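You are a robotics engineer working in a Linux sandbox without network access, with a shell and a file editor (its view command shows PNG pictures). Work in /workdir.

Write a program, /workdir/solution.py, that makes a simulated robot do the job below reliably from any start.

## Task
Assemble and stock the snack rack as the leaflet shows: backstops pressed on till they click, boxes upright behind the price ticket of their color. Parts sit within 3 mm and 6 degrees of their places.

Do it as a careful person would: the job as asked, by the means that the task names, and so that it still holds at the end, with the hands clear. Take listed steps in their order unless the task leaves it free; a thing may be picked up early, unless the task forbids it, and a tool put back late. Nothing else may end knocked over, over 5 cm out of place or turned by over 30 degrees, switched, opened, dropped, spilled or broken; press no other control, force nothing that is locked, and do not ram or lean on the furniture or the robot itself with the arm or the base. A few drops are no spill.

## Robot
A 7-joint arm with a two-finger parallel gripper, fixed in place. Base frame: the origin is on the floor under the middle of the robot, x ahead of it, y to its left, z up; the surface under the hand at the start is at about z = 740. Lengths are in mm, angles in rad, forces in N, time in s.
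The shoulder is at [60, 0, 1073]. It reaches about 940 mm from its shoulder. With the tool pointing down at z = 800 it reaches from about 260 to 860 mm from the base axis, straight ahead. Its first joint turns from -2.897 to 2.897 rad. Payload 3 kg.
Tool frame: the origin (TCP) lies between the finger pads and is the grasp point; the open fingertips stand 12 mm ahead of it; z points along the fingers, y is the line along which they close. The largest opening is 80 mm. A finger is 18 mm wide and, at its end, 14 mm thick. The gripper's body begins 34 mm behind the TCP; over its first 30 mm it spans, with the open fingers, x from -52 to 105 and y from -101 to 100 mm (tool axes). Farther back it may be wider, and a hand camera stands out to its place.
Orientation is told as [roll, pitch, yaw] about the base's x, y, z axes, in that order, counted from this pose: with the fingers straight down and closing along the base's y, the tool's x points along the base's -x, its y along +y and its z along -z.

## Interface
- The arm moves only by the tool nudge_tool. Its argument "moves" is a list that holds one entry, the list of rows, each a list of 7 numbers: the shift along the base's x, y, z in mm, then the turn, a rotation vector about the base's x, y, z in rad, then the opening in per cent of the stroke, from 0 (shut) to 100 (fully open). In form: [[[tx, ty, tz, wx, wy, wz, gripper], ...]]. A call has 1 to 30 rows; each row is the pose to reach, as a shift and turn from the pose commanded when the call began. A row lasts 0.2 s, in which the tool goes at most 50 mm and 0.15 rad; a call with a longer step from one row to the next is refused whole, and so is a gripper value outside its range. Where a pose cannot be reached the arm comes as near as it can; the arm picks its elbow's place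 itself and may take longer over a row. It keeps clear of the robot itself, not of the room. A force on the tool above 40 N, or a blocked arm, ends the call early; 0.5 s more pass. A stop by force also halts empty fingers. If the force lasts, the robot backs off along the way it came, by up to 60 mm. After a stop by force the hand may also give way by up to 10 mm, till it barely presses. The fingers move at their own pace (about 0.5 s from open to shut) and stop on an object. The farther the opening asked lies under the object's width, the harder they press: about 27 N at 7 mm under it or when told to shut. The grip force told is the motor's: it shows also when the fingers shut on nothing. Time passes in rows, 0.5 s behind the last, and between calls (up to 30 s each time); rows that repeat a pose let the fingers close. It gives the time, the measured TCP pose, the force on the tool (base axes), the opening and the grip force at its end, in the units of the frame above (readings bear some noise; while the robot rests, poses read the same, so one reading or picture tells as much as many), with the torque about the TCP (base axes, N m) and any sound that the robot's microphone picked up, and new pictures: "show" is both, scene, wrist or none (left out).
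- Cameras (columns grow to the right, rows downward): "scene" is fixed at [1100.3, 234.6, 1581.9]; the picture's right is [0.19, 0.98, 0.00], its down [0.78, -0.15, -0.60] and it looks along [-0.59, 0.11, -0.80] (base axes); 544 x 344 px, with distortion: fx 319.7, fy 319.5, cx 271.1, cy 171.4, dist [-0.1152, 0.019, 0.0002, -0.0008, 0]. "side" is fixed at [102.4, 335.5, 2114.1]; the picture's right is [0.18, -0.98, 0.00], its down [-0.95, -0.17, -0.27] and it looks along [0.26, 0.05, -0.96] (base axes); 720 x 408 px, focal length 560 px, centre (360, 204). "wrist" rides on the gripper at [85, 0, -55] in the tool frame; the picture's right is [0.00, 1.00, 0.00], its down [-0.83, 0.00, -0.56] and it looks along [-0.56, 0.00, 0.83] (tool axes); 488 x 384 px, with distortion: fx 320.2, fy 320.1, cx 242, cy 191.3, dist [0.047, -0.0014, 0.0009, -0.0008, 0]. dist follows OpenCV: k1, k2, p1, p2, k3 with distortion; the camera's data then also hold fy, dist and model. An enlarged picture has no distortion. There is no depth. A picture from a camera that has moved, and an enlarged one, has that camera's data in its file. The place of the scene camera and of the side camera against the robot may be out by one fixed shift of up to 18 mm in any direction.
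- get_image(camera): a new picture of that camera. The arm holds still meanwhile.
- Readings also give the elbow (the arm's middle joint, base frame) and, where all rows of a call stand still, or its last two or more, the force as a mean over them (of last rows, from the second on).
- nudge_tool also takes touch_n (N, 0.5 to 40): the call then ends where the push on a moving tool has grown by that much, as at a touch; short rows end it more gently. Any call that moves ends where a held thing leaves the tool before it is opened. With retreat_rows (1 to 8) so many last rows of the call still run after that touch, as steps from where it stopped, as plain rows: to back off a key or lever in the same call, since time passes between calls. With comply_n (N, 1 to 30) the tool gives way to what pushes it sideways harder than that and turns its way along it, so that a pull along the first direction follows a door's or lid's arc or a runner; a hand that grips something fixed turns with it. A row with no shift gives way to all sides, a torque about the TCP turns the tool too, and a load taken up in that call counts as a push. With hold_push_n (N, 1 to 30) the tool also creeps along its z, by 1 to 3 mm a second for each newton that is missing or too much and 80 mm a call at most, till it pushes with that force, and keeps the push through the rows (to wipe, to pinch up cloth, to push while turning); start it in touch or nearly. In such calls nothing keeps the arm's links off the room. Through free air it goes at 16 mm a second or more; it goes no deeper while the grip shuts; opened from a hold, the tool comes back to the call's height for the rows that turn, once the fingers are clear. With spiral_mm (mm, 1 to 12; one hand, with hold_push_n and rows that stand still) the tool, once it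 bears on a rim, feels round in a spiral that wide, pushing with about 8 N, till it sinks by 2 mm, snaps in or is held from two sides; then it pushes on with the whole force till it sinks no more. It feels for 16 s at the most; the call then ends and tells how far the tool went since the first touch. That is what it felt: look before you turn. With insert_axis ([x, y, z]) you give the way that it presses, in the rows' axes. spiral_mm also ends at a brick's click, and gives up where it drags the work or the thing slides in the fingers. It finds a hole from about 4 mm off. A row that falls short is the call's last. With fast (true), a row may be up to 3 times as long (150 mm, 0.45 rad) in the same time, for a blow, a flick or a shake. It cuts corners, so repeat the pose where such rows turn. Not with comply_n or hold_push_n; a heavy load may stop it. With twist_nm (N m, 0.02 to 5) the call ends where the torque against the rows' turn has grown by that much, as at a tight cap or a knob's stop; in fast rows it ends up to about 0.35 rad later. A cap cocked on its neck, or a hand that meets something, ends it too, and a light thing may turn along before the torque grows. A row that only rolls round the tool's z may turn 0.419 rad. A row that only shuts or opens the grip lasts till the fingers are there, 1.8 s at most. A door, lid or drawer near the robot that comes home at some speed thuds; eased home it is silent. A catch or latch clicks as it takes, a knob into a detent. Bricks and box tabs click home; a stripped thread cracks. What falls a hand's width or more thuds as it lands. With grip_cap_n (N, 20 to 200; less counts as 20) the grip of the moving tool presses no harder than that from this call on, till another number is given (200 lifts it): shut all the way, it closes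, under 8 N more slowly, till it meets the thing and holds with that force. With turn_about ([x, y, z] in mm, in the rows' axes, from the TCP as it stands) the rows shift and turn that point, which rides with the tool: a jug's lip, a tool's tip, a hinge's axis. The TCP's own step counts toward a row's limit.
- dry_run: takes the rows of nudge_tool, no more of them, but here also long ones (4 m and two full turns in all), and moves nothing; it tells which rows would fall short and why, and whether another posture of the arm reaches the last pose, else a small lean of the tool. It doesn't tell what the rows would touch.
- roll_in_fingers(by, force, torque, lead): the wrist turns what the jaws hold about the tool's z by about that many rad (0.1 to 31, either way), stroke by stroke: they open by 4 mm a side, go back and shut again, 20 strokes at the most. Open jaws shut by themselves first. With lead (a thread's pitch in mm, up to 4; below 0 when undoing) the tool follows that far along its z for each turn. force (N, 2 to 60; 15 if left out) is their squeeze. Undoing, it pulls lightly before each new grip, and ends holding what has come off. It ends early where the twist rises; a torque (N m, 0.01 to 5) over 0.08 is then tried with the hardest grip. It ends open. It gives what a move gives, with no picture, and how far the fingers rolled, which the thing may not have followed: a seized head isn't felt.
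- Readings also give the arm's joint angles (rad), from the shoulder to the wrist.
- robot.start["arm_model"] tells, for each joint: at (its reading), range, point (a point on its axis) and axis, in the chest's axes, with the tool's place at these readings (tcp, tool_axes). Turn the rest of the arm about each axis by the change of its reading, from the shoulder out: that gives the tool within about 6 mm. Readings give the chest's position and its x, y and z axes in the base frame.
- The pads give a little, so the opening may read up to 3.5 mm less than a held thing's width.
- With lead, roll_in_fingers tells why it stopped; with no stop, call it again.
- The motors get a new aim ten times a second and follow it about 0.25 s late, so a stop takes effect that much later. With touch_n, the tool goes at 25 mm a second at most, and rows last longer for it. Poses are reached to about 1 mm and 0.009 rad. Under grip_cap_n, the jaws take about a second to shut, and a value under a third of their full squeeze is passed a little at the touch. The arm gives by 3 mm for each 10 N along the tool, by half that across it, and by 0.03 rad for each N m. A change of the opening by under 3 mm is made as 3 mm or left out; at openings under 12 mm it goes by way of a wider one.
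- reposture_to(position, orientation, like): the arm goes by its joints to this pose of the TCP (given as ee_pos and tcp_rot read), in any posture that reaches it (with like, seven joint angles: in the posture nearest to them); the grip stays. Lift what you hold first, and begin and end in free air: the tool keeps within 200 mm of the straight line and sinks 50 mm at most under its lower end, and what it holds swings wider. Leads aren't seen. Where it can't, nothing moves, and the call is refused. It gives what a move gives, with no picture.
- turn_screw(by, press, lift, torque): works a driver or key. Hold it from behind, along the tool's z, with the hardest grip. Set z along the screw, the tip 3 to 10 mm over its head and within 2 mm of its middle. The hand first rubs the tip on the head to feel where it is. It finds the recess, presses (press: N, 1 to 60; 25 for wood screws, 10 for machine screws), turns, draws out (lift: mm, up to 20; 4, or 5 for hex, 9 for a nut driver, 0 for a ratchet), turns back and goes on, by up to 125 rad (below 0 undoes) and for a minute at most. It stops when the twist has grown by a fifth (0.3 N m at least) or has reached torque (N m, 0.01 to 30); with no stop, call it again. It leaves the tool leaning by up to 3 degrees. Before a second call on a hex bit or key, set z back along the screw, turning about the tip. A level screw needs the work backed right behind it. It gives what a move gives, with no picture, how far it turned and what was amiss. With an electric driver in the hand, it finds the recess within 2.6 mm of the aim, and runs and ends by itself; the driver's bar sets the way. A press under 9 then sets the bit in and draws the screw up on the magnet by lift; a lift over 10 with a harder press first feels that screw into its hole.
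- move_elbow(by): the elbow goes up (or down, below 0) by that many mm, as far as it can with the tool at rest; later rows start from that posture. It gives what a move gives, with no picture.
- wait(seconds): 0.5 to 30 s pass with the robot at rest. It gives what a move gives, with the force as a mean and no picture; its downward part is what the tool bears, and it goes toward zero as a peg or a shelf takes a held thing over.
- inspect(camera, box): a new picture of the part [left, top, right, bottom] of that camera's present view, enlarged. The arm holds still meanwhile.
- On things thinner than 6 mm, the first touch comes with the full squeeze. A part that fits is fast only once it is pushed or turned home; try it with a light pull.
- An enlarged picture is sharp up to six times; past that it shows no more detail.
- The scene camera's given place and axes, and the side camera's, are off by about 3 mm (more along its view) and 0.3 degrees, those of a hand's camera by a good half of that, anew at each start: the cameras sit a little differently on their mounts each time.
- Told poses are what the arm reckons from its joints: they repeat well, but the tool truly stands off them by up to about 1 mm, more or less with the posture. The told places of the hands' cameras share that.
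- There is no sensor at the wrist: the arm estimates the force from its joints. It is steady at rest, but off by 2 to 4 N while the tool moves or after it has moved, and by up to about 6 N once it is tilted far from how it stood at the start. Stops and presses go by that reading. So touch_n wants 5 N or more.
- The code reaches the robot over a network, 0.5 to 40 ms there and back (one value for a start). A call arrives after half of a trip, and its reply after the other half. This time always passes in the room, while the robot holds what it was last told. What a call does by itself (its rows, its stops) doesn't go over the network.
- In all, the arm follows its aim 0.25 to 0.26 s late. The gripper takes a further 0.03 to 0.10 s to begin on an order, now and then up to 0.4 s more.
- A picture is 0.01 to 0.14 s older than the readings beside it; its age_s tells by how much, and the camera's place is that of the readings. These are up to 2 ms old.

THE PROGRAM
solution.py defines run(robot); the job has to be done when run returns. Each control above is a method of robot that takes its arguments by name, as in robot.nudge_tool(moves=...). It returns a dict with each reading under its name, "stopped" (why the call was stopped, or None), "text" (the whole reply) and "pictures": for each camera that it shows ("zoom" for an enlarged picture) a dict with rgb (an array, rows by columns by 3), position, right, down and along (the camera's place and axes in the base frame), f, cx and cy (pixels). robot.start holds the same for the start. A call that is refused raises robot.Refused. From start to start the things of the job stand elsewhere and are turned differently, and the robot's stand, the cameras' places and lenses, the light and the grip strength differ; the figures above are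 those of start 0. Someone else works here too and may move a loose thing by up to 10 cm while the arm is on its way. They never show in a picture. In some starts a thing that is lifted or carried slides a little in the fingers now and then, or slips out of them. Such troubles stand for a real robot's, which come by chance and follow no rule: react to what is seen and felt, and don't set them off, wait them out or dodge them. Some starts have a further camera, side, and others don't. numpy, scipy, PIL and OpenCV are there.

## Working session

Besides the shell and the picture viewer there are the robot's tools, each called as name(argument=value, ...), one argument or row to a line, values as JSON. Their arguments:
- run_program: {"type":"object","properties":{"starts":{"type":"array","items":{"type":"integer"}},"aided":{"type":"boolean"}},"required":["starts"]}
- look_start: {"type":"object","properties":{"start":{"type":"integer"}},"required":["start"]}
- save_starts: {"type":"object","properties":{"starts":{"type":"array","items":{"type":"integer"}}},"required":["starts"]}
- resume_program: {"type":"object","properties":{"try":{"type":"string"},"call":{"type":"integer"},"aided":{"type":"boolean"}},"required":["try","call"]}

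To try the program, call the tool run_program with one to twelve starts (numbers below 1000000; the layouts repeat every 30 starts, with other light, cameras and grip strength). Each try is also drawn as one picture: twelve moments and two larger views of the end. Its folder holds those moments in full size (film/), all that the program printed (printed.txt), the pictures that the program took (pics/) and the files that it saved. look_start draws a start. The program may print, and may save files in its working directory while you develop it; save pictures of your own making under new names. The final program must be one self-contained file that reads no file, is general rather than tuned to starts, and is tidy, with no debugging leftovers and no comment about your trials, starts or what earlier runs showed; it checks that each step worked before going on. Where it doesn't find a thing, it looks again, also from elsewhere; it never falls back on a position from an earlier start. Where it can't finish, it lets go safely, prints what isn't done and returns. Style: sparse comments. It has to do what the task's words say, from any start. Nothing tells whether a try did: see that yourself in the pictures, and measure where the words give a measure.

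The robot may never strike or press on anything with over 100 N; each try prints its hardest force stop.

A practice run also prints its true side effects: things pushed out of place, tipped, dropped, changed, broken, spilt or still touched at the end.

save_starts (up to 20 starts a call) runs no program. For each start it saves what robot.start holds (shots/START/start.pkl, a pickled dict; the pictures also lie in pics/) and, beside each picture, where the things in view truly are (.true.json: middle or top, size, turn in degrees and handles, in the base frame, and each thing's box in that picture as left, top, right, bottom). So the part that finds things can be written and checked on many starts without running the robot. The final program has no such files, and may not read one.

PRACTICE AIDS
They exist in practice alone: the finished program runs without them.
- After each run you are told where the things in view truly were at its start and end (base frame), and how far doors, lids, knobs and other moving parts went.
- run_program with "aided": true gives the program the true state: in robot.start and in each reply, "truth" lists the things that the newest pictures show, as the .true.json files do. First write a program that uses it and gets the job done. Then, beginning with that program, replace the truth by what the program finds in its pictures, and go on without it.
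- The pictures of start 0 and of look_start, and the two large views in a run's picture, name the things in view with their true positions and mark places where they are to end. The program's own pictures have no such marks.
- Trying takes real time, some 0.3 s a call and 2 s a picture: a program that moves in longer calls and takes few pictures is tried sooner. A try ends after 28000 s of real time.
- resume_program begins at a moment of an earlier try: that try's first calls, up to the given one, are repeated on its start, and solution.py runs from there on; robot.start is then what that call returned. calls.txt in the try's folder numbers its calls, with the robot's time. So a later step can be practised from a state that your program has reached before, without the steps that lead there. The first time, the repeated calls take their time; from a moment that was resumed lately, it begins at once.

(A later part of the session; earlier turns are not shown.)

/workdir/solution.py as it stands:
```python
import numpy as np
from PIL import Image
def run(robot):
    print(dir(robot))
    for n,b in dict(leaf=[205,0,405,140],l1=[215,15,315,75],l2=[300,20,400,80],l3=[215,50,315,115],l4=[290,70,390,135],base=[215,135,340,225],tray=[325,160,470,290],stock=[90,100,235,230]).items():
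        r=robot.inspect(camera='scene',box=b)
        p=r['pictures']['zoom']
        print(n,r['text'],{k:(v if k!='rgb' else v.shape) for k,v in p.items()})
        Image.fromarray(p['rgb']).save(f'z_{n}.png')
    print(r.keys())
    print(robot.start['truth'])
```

```bash
cd /workdir; ls -R runs/003_start1 | head -60; head -c 2500 runs/003_start1/printed.txt; cat runs/003_start1/calls.txt; cat > mont.py <<'E'
import sys
from PIL import Image
out=sys.argv[1];cols=int(sys.argv[2]);sc=float(sys.argv[3]);fs=sys.argv[4:]
im=[Image.open(f).convert('RGB') for f in fs]
im=[i.resize((int(i.width*sc),int(i.height*sc)),Image.LANCZOS) for i in im]
w=max(i.width for i in im);h=max(i.height for i in im)
W=Image.new('RGB',(w*cols,h*((len(im)+cols-1)//cols)))
for k,i in enumerate(im): W.paste(i,(w*(k%cols),h*(k//cols)))
W.save(out)
E
python3 mont.py m.png 2 1.5 runs/003_start1/z_l[1-4].png; python3 mont.py m2.png 2 1.4 runs/003_start1/z_{leaf,base,tray,stock}.png
```

```text
runs/003_start1:
calls.txt
film
film.png
pics
printed.txt
solution.py
z_base.png
z_l1.png
z_l2.png
z_l3.png
z_l4.png
z_leaf.png
z_stock.png
z_tray.png

runs/003_start1/film:
00_0s.png
01_0s.png
02_0s.png
03_0s.png
04_0s.png
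05_0s.png
06_1s.png
07_1s.png
08_1s.png
09_1s.png
10_1s.png
11_1s.png

runs/003_start1/pics:
000_scene.json
000_scene.png
000_side.json
000_side.png
000_wrist.json
000_wrist.png
001_zoom.json
001_zoom.png
002_zoom.json
002_zoom.png
003_zoom.json
003_zoom.png
004_zoom.json
004_zoom.png
005_zoom.json
005_zoom.png
006_zoom.json
006_zoom.png
007_zoom.json
007_zoom.png
008_zoom.json
008_zoom.png
['Refused', '__class__', '__copy__', '__deepcopy__', '__delattr__', '__dict__', '__dir__', '__doc__', '__eq__', '__firstlineno__', '__format__', '__ge__', '__getattr__', '__getattribute__', '__getstate__', '__gt__', '__hash__', '__init__', '__init_subclass__', '__le__', '__lt__', '__module__', '__ne__', '__new__', '__reduce__', '__reduce_ex__', '__repr__', '__setattr__', '__sizeof__', '__static_attributes__', '__str__', '__subclasshook__', '__weakref__', '_answer', '_n', 'start']
leaf 2.37 times; it has an f, cx and cy of its own {'position': array([ 361.5,   85.9, 1795.5]), 'right': array([ 0.8572, -0.515 ,  0.    ]), 'down': array([-0.4826, -0.8033, -0.3491]), 'along': array([ 0.1798,  0.2993, -0.9371]), 'f': 1001.3, 'cx': 187.8, 'cy': 420.2, 'age_s': 0.11, 'rgb': (346, 544, 3)}
l1 5.34 times; it has an f, cx and cy of its own {'position': array([ 361.5,   85.9, 1795.5]), 'right': array([ 0.8572, -0.515 ,  0.    ]), 'down': array([-0.4826, -0.8033, -0.3491]), 'along': array([ 0.1798,  0.2993, -0.9371]), 'f': 2254.0, 'cx': 304.8, 'cy': 857.6, 'age_s': 0.12, 'rgb': (346, 544, 3)}
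l2 5.26 times; it has an f, cx and cy of its own {'position': array([ 361.5,   85.9, 1795.5]), 'right': array([ 0.8572, -0.515 ,  0.    ]), 'down': array([-0.4826, -0.8033, -0.3491]), 'along': array([ 0.1798,  0.2993, -0.9371]), 'f': 2220.0, 'cx': -153.0, 'cy': 824.1, 'age_s': 0.131, 'rgb': (346, 544, 3)}
l3 5.21 times; it has an f, cx and cy of its own {'position': array([ 361.5,   85.9, 1795.5]), 'right': array([ 0.8572, -0.515 ,  0.    ]), 'down': array([-0.4826, -0.8033, -0.3491]), 'along': array([ 0.1798,  0.2993, -0.9371]), 'f': 2200.4, 'cx': 304.0, 'cy': 640.5, 'age_s': 0.108, 'rgb': (346, 544, 3)}
l4 5.18 times; it has an f, cx and cy of its own {'position': array([ 361.5,   85.9, 1795.5]), 'right': array([ 0.8572, -0.515 ,  0.    ]), 'down': array([-0.4826, -0.8033, -0.3491]), 'along': array([ 0.1798,  0.2993, -0.9371]), 'f': 2186.2, 'cx': -90.3, 'cy': 534.2, 'age_s': 0.118, 'rgb': (346, 544, 3)}
base 3.82 times; it has an f, cx and cy of its own {'position': array([ 361.5,   85.9, 1795.5]), 'right': array([ 0.8572, -0.515 ,  0.    ]), 'down': array([-0.4826, -0.8033, -0.3491]), 'along': array([ 0.1798,  0.2993, -0.9371]), 'f': 1611.8, 'cx': 247.2, 'cy': 139.7, 'age_s': 0.119, 'rgb': (346, 544, 3)}
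tray 2.57 times; it has an f, cx and cy of its own {'position': array([ 361.5,   85.9, 1795.5]), 'right': array([ 0.8572, -0.515 ,  0.    ]), 'down': array([-0.4826, -0.8033, -1 0.0 s inspect
2 0.1 s inspect
3 0.2 s inspect
4 0.4 s inspect
5 0.5 s inspect
6 0.6 s inspect
7 0.7 s inspect
8 0.8 s inspect
```

View /workdir/m.png

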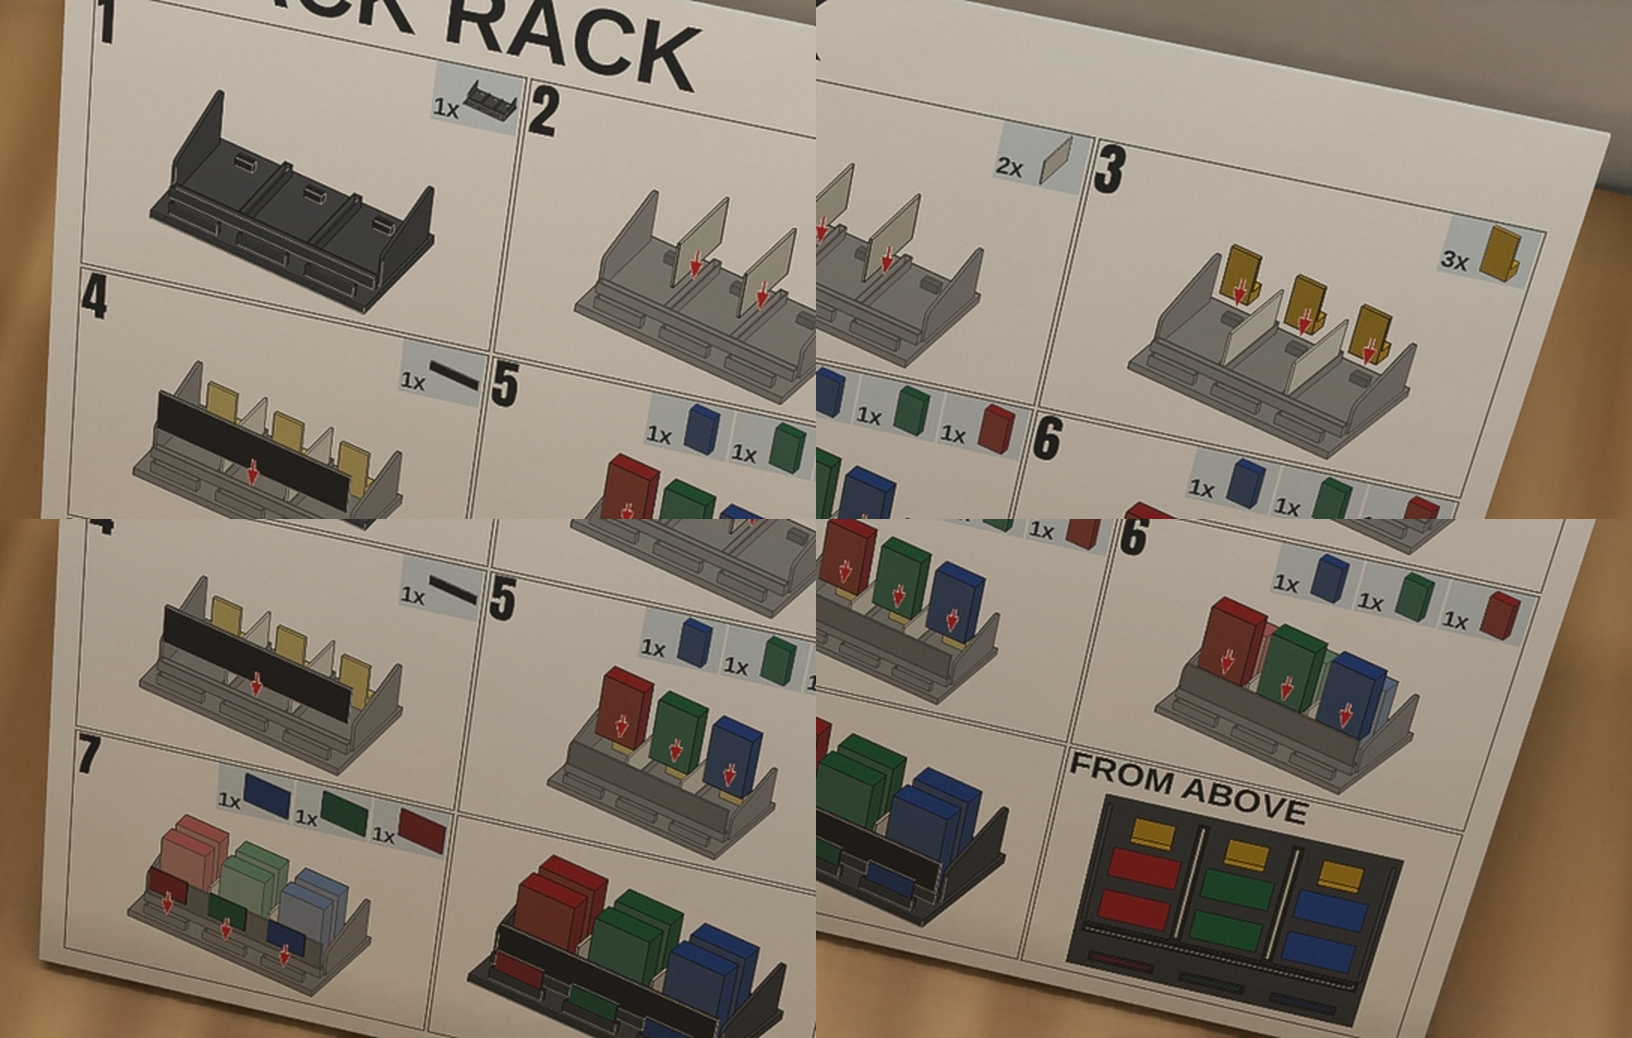

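View /workdir/m2.png

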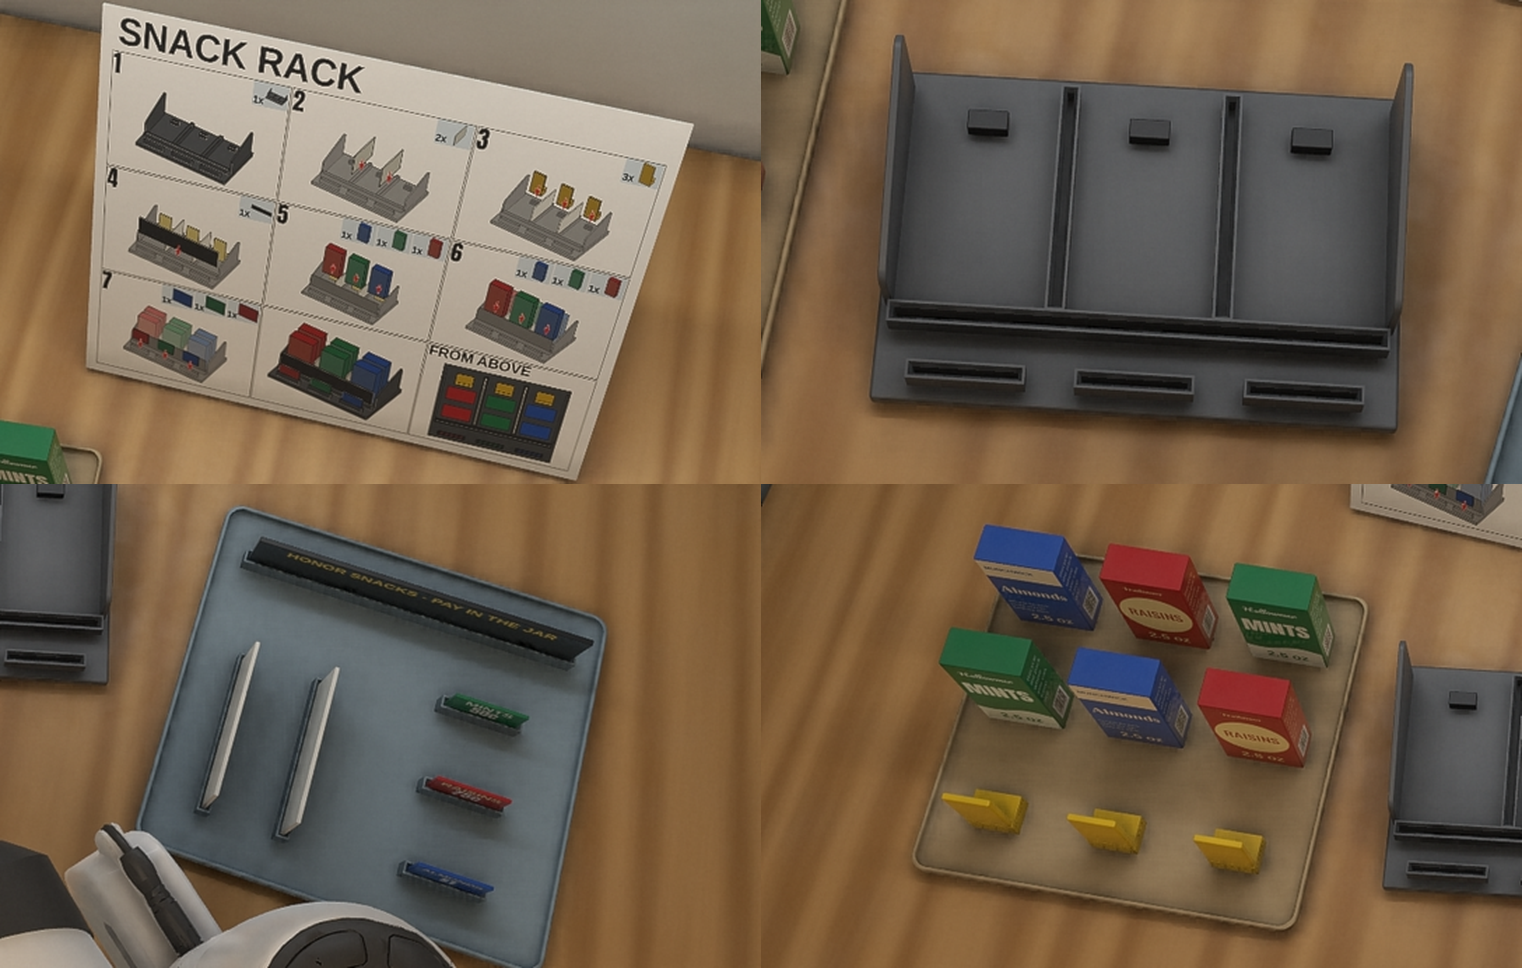

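View /workdir/runs/003_start1/film.png

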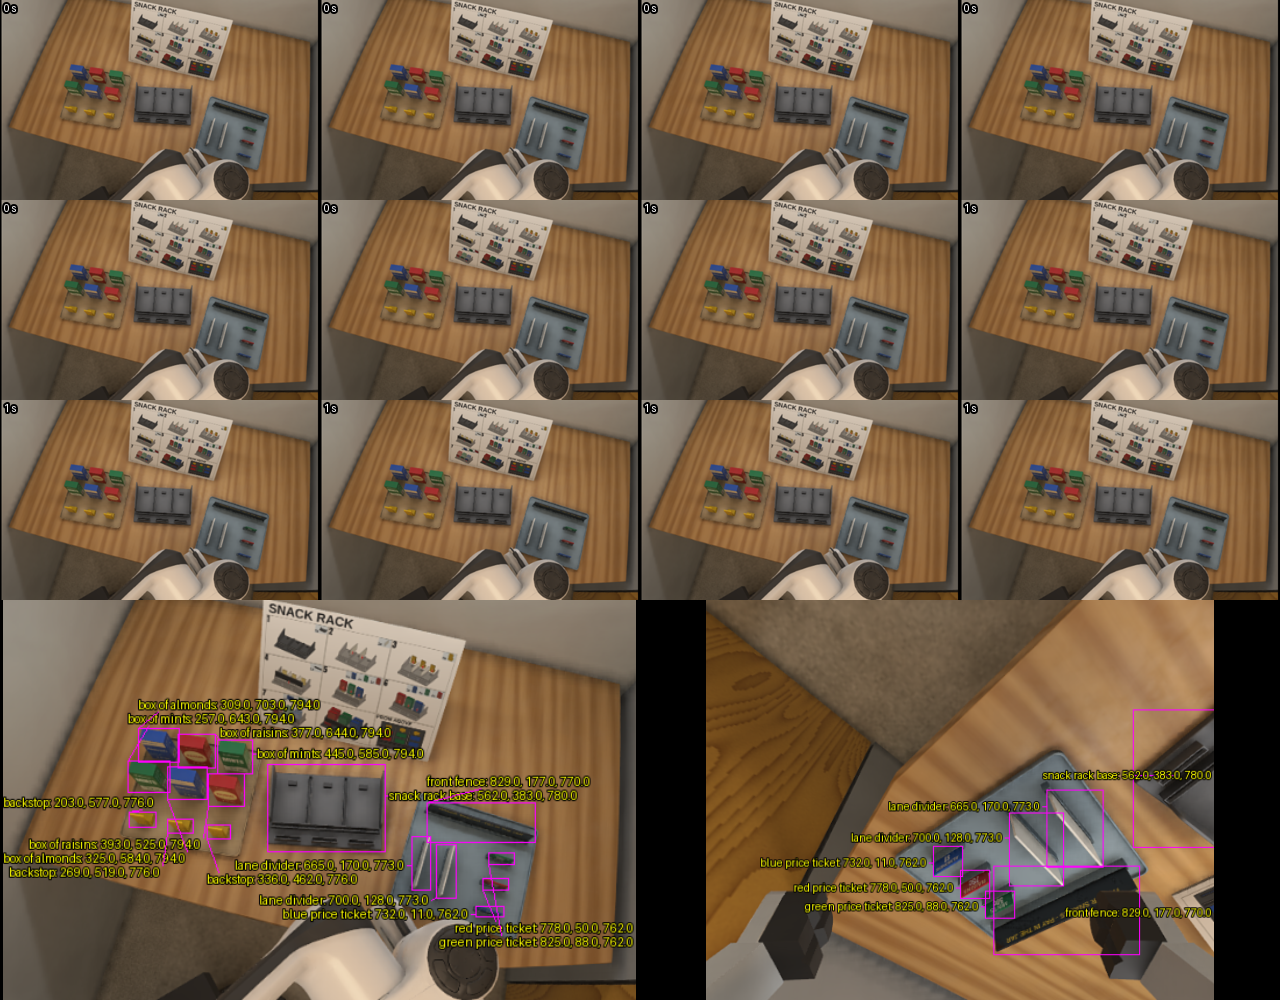

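```bash
cd /workdir; cat > summ.py <<'E'
import json,pickle,glob,numpy as np
for s in range(30):
    d=pickle.load(open(f'shots/{s}/start.pkl','rb'))
    T={}
    for f in glob.glob(f'shots/{s}/pics/*.true.json'):
        for t in json.load(open(f))['things']:
            T[(t['name'],tuple(t['centre']))]=t
    T=list(T.values())
    b=[t for t in T if 'base' in t['name']][0]
    a=np.radians(b['yaw']);R=np.array([[np.cos(a),np.sin(a)],[-np.sin(a),np.cos(a)]])
    f=[t for t in T if 'fence' in t['name']][0]
    bx=[t for t in T if 'box' in t['name']]
    c=np.mean([t['centre'] for t in bx],0)
    rr=[np.hypot(t['centre'][0]-60,t['centre'][1]) for t in T]
    def loc(t,o,y):
        a=np.radians(y);R=np.array([[np.cos(a),np.sin(a)],[-np.sin(a),np.cos(a)]]);return R@(np.array(t['centre'][:2])-o[:2])
    order=''.join(t['name'][7] for t in sorted(bx,key=lambda t:loc(t,c,t['yaw'])@[1,10]))
    tk=''.join(t['name'][0] for t in sorted([t for t in T if 'ticket' in t['name']],key=lambda t:loc(t,c,t['yaw'])@[0,10]))
    print(s,len(T),'fence',(R@(np.array(f['centre'][:2])-b['centre'][:2])).round(),f['yaw']-b['yaw'],'boxes',(R@(c[:2]-b['centre'][:2])).round(),bx[0]['yaw']-b['yaw'],'reach',round(min(rr)),round(max(rr)),order,tk,len({tuple(t['size']) for t in T}),d['pictures']['scene']['position'],d['pictures']['scene']['f'],d['pictures']['scene']['rgb'].shape,d['pictures']['wrist']['f'],d['pictures']['wrist']['rgb'].shape)
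E
python3 summ.py
```

```text
0 16 fence [303.  74.] 8.0 boxes [-330.   21.] 0.0 reach 565 791 mararm brg 6 [1100.3  234.6 1581.9] 319.7 (344, 544, 3) 320.2 (384, 488, 3)
1 16 fence [337. -16.] -15.0 boxes [-305.   68.] -6.0 reach 538 789 mararm brg 6 [ 361.5   85.9 1795.5] 422.0 (344, 544, 3) 320.2 (384, 488, 3)
2 16 fence [323. 103.] -9.0 boxes [-315.   72.] -5.0 reach 475 802 mararm brg 6 [ 561.9 -471.2 1449. ] 378.0 (344, 544, 3) 320.2 (384, 488, 3)
3 16 fence [294. 144.] 6.0 boxes [-321.   33.] 9.0 reach 529 756 mararm brg 6 [ 441.4 -388.3 1401.5] 383.2 (344, 544, 3) 320.2 (384, 488, 3)
4 16 fence [334.  35.] -12.0 boxes [-314.   57.] -8.0 reach 533 787 mararm brg 6 [ 462.  -372.1 1438.8] 389.3 (344, 544, 3) 320.2 (384, 488, 3)
5 16 fence [305.  69.] 2.0 boxes [-324.   61.] -18.0 reach 557 853 mararm brg 6 [ 827.2 -180.4 1630.8] 308.8 (344, 544, 3) 320.2 (384, 488, 3)
6 16 fence [325.  59.] 0.0 boxes [-315.    2.] 5.0 reach 484 765 mararm brg 6 [1007.1   42.7 1635.2] 299.9 (344, 544, 3) 320.2 (384, 488, 3)
7 16 fence [331.  -6.] -16.0 boxes [-309.   72.] -11.0 reach 567 797 mararm brg 6 [ 352.6 -209.2 1576.1] 384.3 (344, 544, 3) 320.2 (384, 488, 3)
8 16 fence [288. 120.] 16.0 boxes [-312.   37.] 1.0 reach 643 867 mararm brg 6 [  78.7  715.3 1629.3] 324.1 (344, 544, 3) 320.2 (384, 488, 3)
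9 16 fence [340.  51.] -2.0 boxes [-296.   33.] 3.0 reach 644 859 mararm brg 6 [ 507.4 -575.2 1660.9] 315.1 (344, 544, 3) 320.2 (384, 488, 3)
10 16 fence [321.  76.] -1.0 boxes [-299.  105.] -2.0 reach 557 816 mararm brg 6 [1136.   166.2 1597.4] 314.1 (344, 544, 3) 320.2 (384, 488, 3)
11 16 fence [280. 149.] 8.0 boxes [-321.   20.] 10.0 reach 506 729 mararm brg 6 [ 468.1   86.8 1781.9] 322.0 (344, 544, 3) 320.2 (384, 488, 3)
12 16 fence [303. 105.] 8.0 boxes [-302.  -17.] 9.0 reach 575 879 mararm brg 6 [ 782.9 -219.5 1596.1] 323.9 (344, 544, 3) 320.2 (384, 488, 3)
13 16 fence [343.  82.] -14.0 boxes [-310.   45.] 5.0 reach 575 793 mararm brg 6 [  29.   634.2 1675.3] 329.0 (344, 544, 3) 320.2 (384, 488, 3)
14 16 fence [292.  81.] 11.0 boxes [-326.  -13.] 4.0 reach 565 864 mararm brg 6 [ 675.  -388.7 1441.6] 356.2 (344, 544, 3) 320.2 (384, 488, 3)
15 16 fence [319.  55.] 3.0 boxes [-305.   24.] -18.0 reach 552 841 mararm brg 6 [  90.1  678.6 1640.4] 313.7 (344, 544, 3) 320.2 (384, 488, 3)
16 16 fence [286. 108.] 12.0 boxes [-321.   38.] 1.0 reach 609 854 mararm brg 6 [ 638.5 -305.3 1494.1] 353.5 (344, 544, 3) 320.2 (384, 488, 3)
17 16 fence [298.  36.] 10.0 boxes [-302.   24.] 2.0 reach 629 853 mararm brg 6 [ 653.6 -111.2 1658.4] 327.0 (344, 544, 3) 320.2 (384, 488, 3)
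18 16 fence [318. 121.] 4.0 boxes [-309.   33.] -5.0 reach 613 890 mararm brg 6 [ 562.7 -282.9 1565.8] 373.1 (344, 544, 3) 320.2 (384, 488, 3)
19 16 fence [335. 106.] 2.0 boxes [-311.   39.] -4.0 reach 611 880 mararm brg 6 [-222.1  317.4 1448.8] 414.0 (344, 544, 3) 320.2 (384, 488, 3)
20 16 fence [308. 122.] 3.0 boxes [-312.    8.] -4.0 reach 596 833 mararm brg 6 [ -73.9  524.8 1673.8] 359.2 (344, 544, 3) 320.2 (384, 488, 3)
21 16 fence [305.  74.] 4.0 boxes [-315.   65.] -2.0 reach 580 829 mararm brg 6 [ 793.3 -123.5 1639.1] 303.1 (344, 544, 3) 320.2 (384, 488, 3)
22 16 fence [309.  69.] -8.0 boxes [-315.   57.] -4.0 reach 489 795 mararm brg 6 [ 326.3  154.6 1818.1] 422.0 (344, 544, 3) 320.2 (384, 488, 3)
23 16 fence [316.  48.] 9.0 boxes [-291.   72.] -4.0 reach 489 777 mararm brg 6 [ 643.5 -407.5 1555.9] 340.2 (344, 544, 3) 320.2 (384, 488, 3)
24 16 fence [336.  72.] -11.0 boxes [-299.   45.] -5.0 reach 578 852 mararm brg 6 [ 361.9  185.2 1789. ] 422.0 (344, 544, 3) 320.2 (384, 488, 3)
25 16 fence [314. 119.] 1.0 boxes [-311.  -20.] -1.0 reach 450 794 mararm brg 6 [ 636. -333. 1599.] 347.1 (344, 544, 3) 320.2 (384, 488, 3)
26 16 fence [313.  24.] 5.0 boxes [-311.   68.] 1.0 reach 624 830 mararm brg 6 [ 575.2 -181.6 1654.3] 345.8 (344, 544, 3) 320.2 (384, 488, 3)
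27 16 fence [306.  65.] -1.0 boxes [-315.    4.] -5.0 reach 560 851 mararm brg 6 [ 577.3 -379.5 1470.3] 370.1 (344, 544, 3) 320.2 (384, 488, 3)
28 16 fence [332.   9.] -10.0 boxes [-301.   40.] -8.0 reach 613 843 mararm brg 6 [-287.8  424.7 1380.3] 407.7 (344, 544, 3) 320.2 (384, 488, 3)
29 16 fence [297.  67.] 8.0 boxes [-304.   -4.] 9.0 reach 546 787 mararm brg 6 [ 445.6 -344.9 1477.8] 380.9 (344, 544, 3) 320.2 (384, 488, 3)
```

```bash
cd /workdir; mkdir -p dev; cat > dev/lib0.py <<'E'
import numpy as np, pickle, time
from scipy.spatial.transform import Rotation as Ro
R0=np.diag([-1.,1,-1])
def rz(a): return Ro.from_rotvec([0,0,a]).as_matrix()
def toolR(yaw,pitch=0): return rz(yaw)@Ro.from_rotvec([0,pitch,0]).as_matrix()@R0
class A:
    def __init__(s,robot):
        s.r=robot; s.g=100; s.upd(robot.start); s.log=[]
    def upd(s,o):
        s.o=o; s.p=np.array(o['ee_pos'],float); s.R=Ro.from_euler('xyz',o['tcp_rot']).as_matrix()@R0
    def go(s,p=None,R=None,g=None,step=40,hold=0,**k):
        p=s.p if p is None else np.array(p,float); R=s.R if R is None else R
        if g is not None: s.g=g
        d=p-s.p; w=Ro.from_matrix(R@s.R.T).as_rotvec()
        n=int(max(1,np.ceil(np.linalg.norm(d)/step),np.ceil(np.linalg.norm(w)/.14)))
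        rows=[[*map(float,d*i/n),*map(float,w*i/n),s.g] for i in range(1,n+1)]
        rows+=[rows[-1]]*hold
        s.upd(s.r.nudge_tool(moves=[rows],**k))
        print('go',p.round(1),'err',(s.p-p).round(1),Ro.from_matrix(s.R@R.T).as_rotvec().round(4),'F',s.o['wrist_force'],'w',s.o['width'],s.o['finger_force'],'t',s.o['clock'],s.o['stopped'])
        return s.o
    def rel(s,d,g=None,n=1,hold=0,**k):
        if g is not None: s.g=g
        d=np.array(d,float)
        rows=[[*map(float,d*i/n),0,0,0,s.g] for i in range(1,n+1)]; rows+=[rows[-1]]*hold
        s.upd(s.r.nudge_tool(moves=[rows],**k)); print('rel',d,k,s.o['text'].split('joint angles')[0].replace('\n',' | '),s.o['text'].split('chest axes')[1].split('\n')[1:],s.o['stopped'])
        return s.o
    def pic(s,tag,box=None,cam='wrist'):
        o=s.r.get_image(camera=cam) if box is None else s.r.inspect(camera=cam,box=box)
        p=list(o['pictures'].values())[0]
        s.log.append(dict(tag=tag,pic=p,p=s.p,R=s.R,truth=o.get('truth'),w=s.o['width'],q=s.o['joint angles']))
        print('pic',len(s.log),tag)
    def view(s,tgt,yaw,dist,pitch=0):
        R=toolR(yaw,pitch)
        s.go(np.array(tgt)-R@(np.array([85,0,-55])+dist*np.array([-.5606,0,.8281])),R)
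    def save(s): pickle.dump(s.log,open('log.pkl','wb'))
def find(T,n): return [t for t in T if n in t['name']]
E
cat dev/lib0.py > solution.py; cat >> solution.py <<'E'
def run(robot):
    a=A(robot); T=robot.start['truth']
    b=find(T,'base')[0]; y=np.radians(b['yaw']); c=np.array([*b['centre'][:2],740.]); Y=y+np.pi/2
    B=lambda x,yy,z: c+rz(y)@[x,yy,z]
    Q=[[0,0,244,192],[244,0,488,192],[0,130,244,322],[244,130,488,322],[122,96,366,288]]
    a.view(B(0,15,0),Y,270,0.595); a.pic('top')
    for q in Q: a.pic('topz',q)
    a.view(B(0,0,10),Y,280,0); a.pic('front')
    for q in Q: a.pic('frontz',q)
    a.view(B(0,0,10),Y+np.pi/2,300,0); a.pic('s1')
    for q in Q[4:]: a.pic('s1z',q)
    a.view(B(0,0,10),Y,300,0)
    a.view(B(0,0,10),Y-np.pi/2,300,0); a.pic('s2')
    for q in Q[4:]: a.pic('s2z',q)
    a.view(B(0,0,10),Y,330,-.4); a.pic('low')
    for q in Q[4:]: a.pic('lowz',q)
    a.view(B(150,170,60),Y-.2,290,-.3); a.pic('leaf'); a.pic('leafz',Q[4])
    t=find(T,'backstop')[1]; tc=np.array(t['centre']); ty=np.radians(t['yaw'])+np.pi/2
    a.go(a.p+[0,0,60])
    a.view(tc,ty,260,0); a.pic('bs'); a.pic('bsz',[182,144,302,238])
    a.view(tc,ty,260,.595); a.pic('bs'); a.pic('bsz',[182,144,302,238])
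    a.view(tc,ty+np.pi/2,280,0); a.pic('bs'); a.pic('bsz',[182,144,302,238])
    a.view(tc,ty+2.4,280,0); a.pic('bs'); a.pic('bsz',[182,144,302,238])
    t=find(T,'red price')[0]; tc=np.array(t['centre']); ty=np.radians(t['yaw'])+np.pi/2
    a.view(tc,ty,280,0); a.pic('tk'); a.pic('tkz',[182,144,302,238])
    a.view(tc,ty-np.pi/2,280,0); a.pic('tk'); a.pic('tkz',[182,144,302,238])
    a.go(g=0,hold=3); a.pic('shut')
    print(a.o['text'])
    a.save()
E
```

```text
(no output)
```

run_program(
  starts=[1],
  aided=true,
)

```text
start 1: the program ran to its end; ended at 42 s after 48 calls; force stops 0; side effects: none; picture: runs/004_start1/film.png
truly, at the start (base frame, mm): snack rack base middle [562.0, 383.0, 780.0], turned -35.0 degrees; front fence middle [829.0, 177.0, 770.0], turned -50.0 degrees; lane divider middle [665.0, 170.0, 773.0], turned -50.0 degrees; lane divider middle [700.0, 128.0, 773.0], turned -50.0 degrees; red price ticket middle [778.0, 50.0, 762.0], turned -50.0 degrees; green price ticket middle [825.0, 88.0, 762.0], turned -50.0 degrees; blue price ticket middle [732.0, 11.0, 762.0], turned -50.0 degrees; box of raisins middle [377.0, 644.0, 794.0], turned -41.0 degrees; box of raisins middle [393.0, 525.0, 794.0], turned -41.0 degrees; box of mints middle [445.0, 585.0, 794.0], turned -41.0 degrees; box of mints middle [257.0, 643.0, 794.0], turned -41.0 degrees; box of almonds middle [309.0, 703.0, 794.0], turned -41.0 degrees; box of almonds middle [325.0, 584.0, 794.0], turned -41.0 degrees; backstop middle [203.0, 577.0, 776.0], turned -41.0 degrees; backstop middle [269.0, 519.0, 776.0], turned -41.0 degrees; backstop middle [336.0, 462.0, 776.0], turned -41.0 degrees
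truly, at the end (base frame, mm): snack rack base middle [562.0, 383.0, 780.0], turned -35.0 degrees; front fence middle [829.0, 177.0, 770.0], turned -50.0 degrees; lane divider middle [665.0, 170.0, 773.0], turned -50.0 degrees; lane divider middle [700.0, 128.0, 773.0], turned -50.0 degrees; red price ticket middle [778.0, 50.0, 762.0], turned -50.0 degrees; green price ticket middle [825.0, 88.0, 762.0], turned -50.0 degrees; blue price ticket middle [732.0, 11.0, 762.0], turned -50.0 degrees; box of raisins middle [377.0, 644.0, 794.0], turned -41.0 degrees; box of raisins middle [393.0, 525.0, 794.0], turned -41.0 degrees; box of mints middle [445.0, 585.0, 794.0], turned -41.0 degrees; box of mints middle [257.0, 643.0, 794.0], turned -41.0 degrees; box of almonds middle [309.0, 703.0, 794.0], turned -41.0 degrees; box of almonds middle [325.0, 584.0, 794.0], turned -41.0 degrees; backstop middle [203.0, 577.0, 776.0], turned -41.0 degrees; backstop middle [269.0, 519.0, 776.0], turned -41.0 degrees; backstop middle [336.0, 462.0, 776.0], turned -41.0 degrees
go [593.3 427.7 916.8] err [-1.7 -5.1  1.5] [ 0.0007 -0.0076 -0.008 ] F [-0.2, 1.2, -0.3] w 79.9 0.2 t 3.8 None
pic 1 top
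pic 2 topz
pic 3 topz
pic 4 topz
pic 5 topz
pic 6 topz
go [520.7 324.  926.9] err [-0.5  0.4 -0.3] [0.0024 0.0069 0.0031] F [0.5, 0.9, 1.4] w 79.9 0.0 t 6.7 None
pic 7 front
pic 8 frontz
pic 9 frontz
pic 10 frontz
pic 11 frontz
pic 12 frontz
go [630.1 335.3 943.4] err [ 0.1 -0.1 -0.1] [ 0.0035  0.0049 -0.0037] F [-0.7, 1.6, 1.0] w 79.9 0.2 t 9.8 None
pic 13 s1
pic 14 s1z
go [514.3 314.9 943.4] err [-0.2 -0.4  0.2] [-0.0081 -0.0029 -0.0019] F [-0.4, 1.4, 1.0] w 79.9 0.1 t 12.8 None
go [493.9 430.7 943.4] err [ 0.2  0.1 -0.1] [ 0.0018 -0.0061  0.0019] F [-0.6, 0.5, -0.3] w 79.9 0.0 t 15.8 None
pic 15 s2
pic 16 s2z
go [460.4 237.9 912.1] err [-0.3  0.4 -0.2] [0.0011 0.0015 0.0018] F [-0.7, 2.3, -0.3] w 79.9 0.1 t 18.8 None
pic 17 low
pic 18 lowz
go [689.  347.5 954. ] err [ 0.1 -0.9  0.1] [-0.0083 -0.0037 -0.0036] F [-1.2, 0.5, -0.7] w 79.9 0.1 t 20.8 None
pic 19 leaf
pic 20 leafz
go [ 689.1  346.6 1014.1] err [-0.4  1.1 -0.4] [ 0.0035 -0.0009  0.0006] F [-0.7, 0.9, 0.0] w 79.9 0.1 t 21.9 None
go [229.1 473.1 936.3] err [ 0.5 -0.1  0.2] [0.0048 0.0025 0.0018] F [0.4, 0.4, 0.3] w 79.9 0.0 t 25.8 None
pic 21 bs
pic 22 bsz
go [294.9 548.8 942.8] err [-0.6  0.1 -0.1] [-0.008   0.0015  0.0016] F [0.7, 0.7, -0.2] w 79.9 0.0 t 28.1 None
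pic 23 bs
pic 24 bsz
go [323.3 471.8 952.9] err [-0.1  0.1  0.2] [0.0028 0.0002 0.003 ] F [0.0, 1.5, 0.6] w 79.9 0.1 t 31.1 None
pic 25 bs
pic 26 bsz
go [340.5 527.2 952.9] err [ 0.6  0.2 -0.2] [-0.007  -0.0008 -0.    ] F [-0.3, 0.4, 0.4] w 79.9 0.0 t 33.0 None
pic 27 bs
pic 28 bsz
go [722.9   3.7 938.9] err [-0.1 -0.2  0.8] [-0.0015 -0.0013 -0.0051] F [-0.7, 2.0, 0.4] w 79.9 0.1 t 37.4 None
pic 29 tk
pic 30 tkz
go [731.7 105.1 938.9] err [-0.2  0.2 -0.7] [0.0011 0.0049 0.0017] F [-0.8, 1.1, -0.2] w 79.9 0.1 t 40.4 None
pic 31 tk
pic 32 tkz
go [731.5 105.3 938.2] err [-0.2 -0.1  0. ] [-0.0008 -0.0006  0.002 ] F [-0.8, 1.5, 0.1] w 0.0 19.6 t 42.2 None
pic 33 shut
clock: 42.2
ee_pos: [731.3, 105.2, 938.2]
tcp_rot: [-0.003, 0.003, -0.869]
wrist_force: [-0.8, 1.5, 0.1]
mean force: [-0.8, 1.44, 0.07]
moment: [-0.1, -0.01, -0.13]
width: 0.0
finger_force: 19.6
joint angles: [0.23, 0.539, -0.089, 1.656, 0.058, 0.955, 0.99]
elbow: [288.1, 46.1, 1301.9]
joints allow a turn about the tool's z of: [1.222, -5.061]
chest position: [-0.1, -0.0, 1073.0]
chest axes: [[1.0, 0.0, 0.0], [0.0, 1.0, 0.0], [0.0, 0.0, 1.0]]
```

```bash
cd /workdir; ls runs/004_start1/pics | grep png | tr '\n' ' '; cat > dev/show.py <<'E'
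import sys,pickle,numpy as np
from PIL import Image
L=pickle.load(open(sys.argv[1]+'/log.pkl','rb'));out=sys.argv[2];cols=int(sys.argv[3]);sc=float(sys.argv[4])
im=[Image.fromarray(L[int(i)-1]['pic']['rgb']).rotate(180) for i in sys.argv[5:]]
im=[i.resize((int(i.width*sc),int(i.height*sc)),Image.LANCZOS) for i in im]
w=max(i.width for i in im);h=max(i.height for i in im)
W=Image.new('RGB',(w*cols,h*((len(im)+cols-1)//cols)))
for k,i in enumerate(im): W.paste(i,(w*(k%cols),h*(k//cols)))
W.save(out)
E
python3 dev/show.py runs/004_start1 m.png 3 1.1 1 7 13 15 17 19 8 10 14; python3 dev/show.py runs/004_start1 m2.png 3 1.1 21 22 24 26 28 29 30 32 33
```

```text
000_scene.png 000_side.png 000_wrist.png 002_wrist.png 003_zoom.png 004_zoom.png 005_zoom.png 006_zoom.png 007_zoom.png 010_wrist.png 011_zoom.png 012_zoom.png 013_zoom.png 014_zoom.png 015_zoom.png 017_wrist.png 018_zoom.png 022_wrist.png 023_zoom.png 026_wrist.png 027_zoom.png 029_wrist.png 030_zoom.png 034_wrist.png 035_zoom.png 037_wrist.png 038_zoom.png 041_wrist.png 042_zoom.png 044_wrist.png 045_zoom.png 048_wrist.png 049_zoom.png 051_wrist.png 052_zoom.png 054_wrist.png 
```

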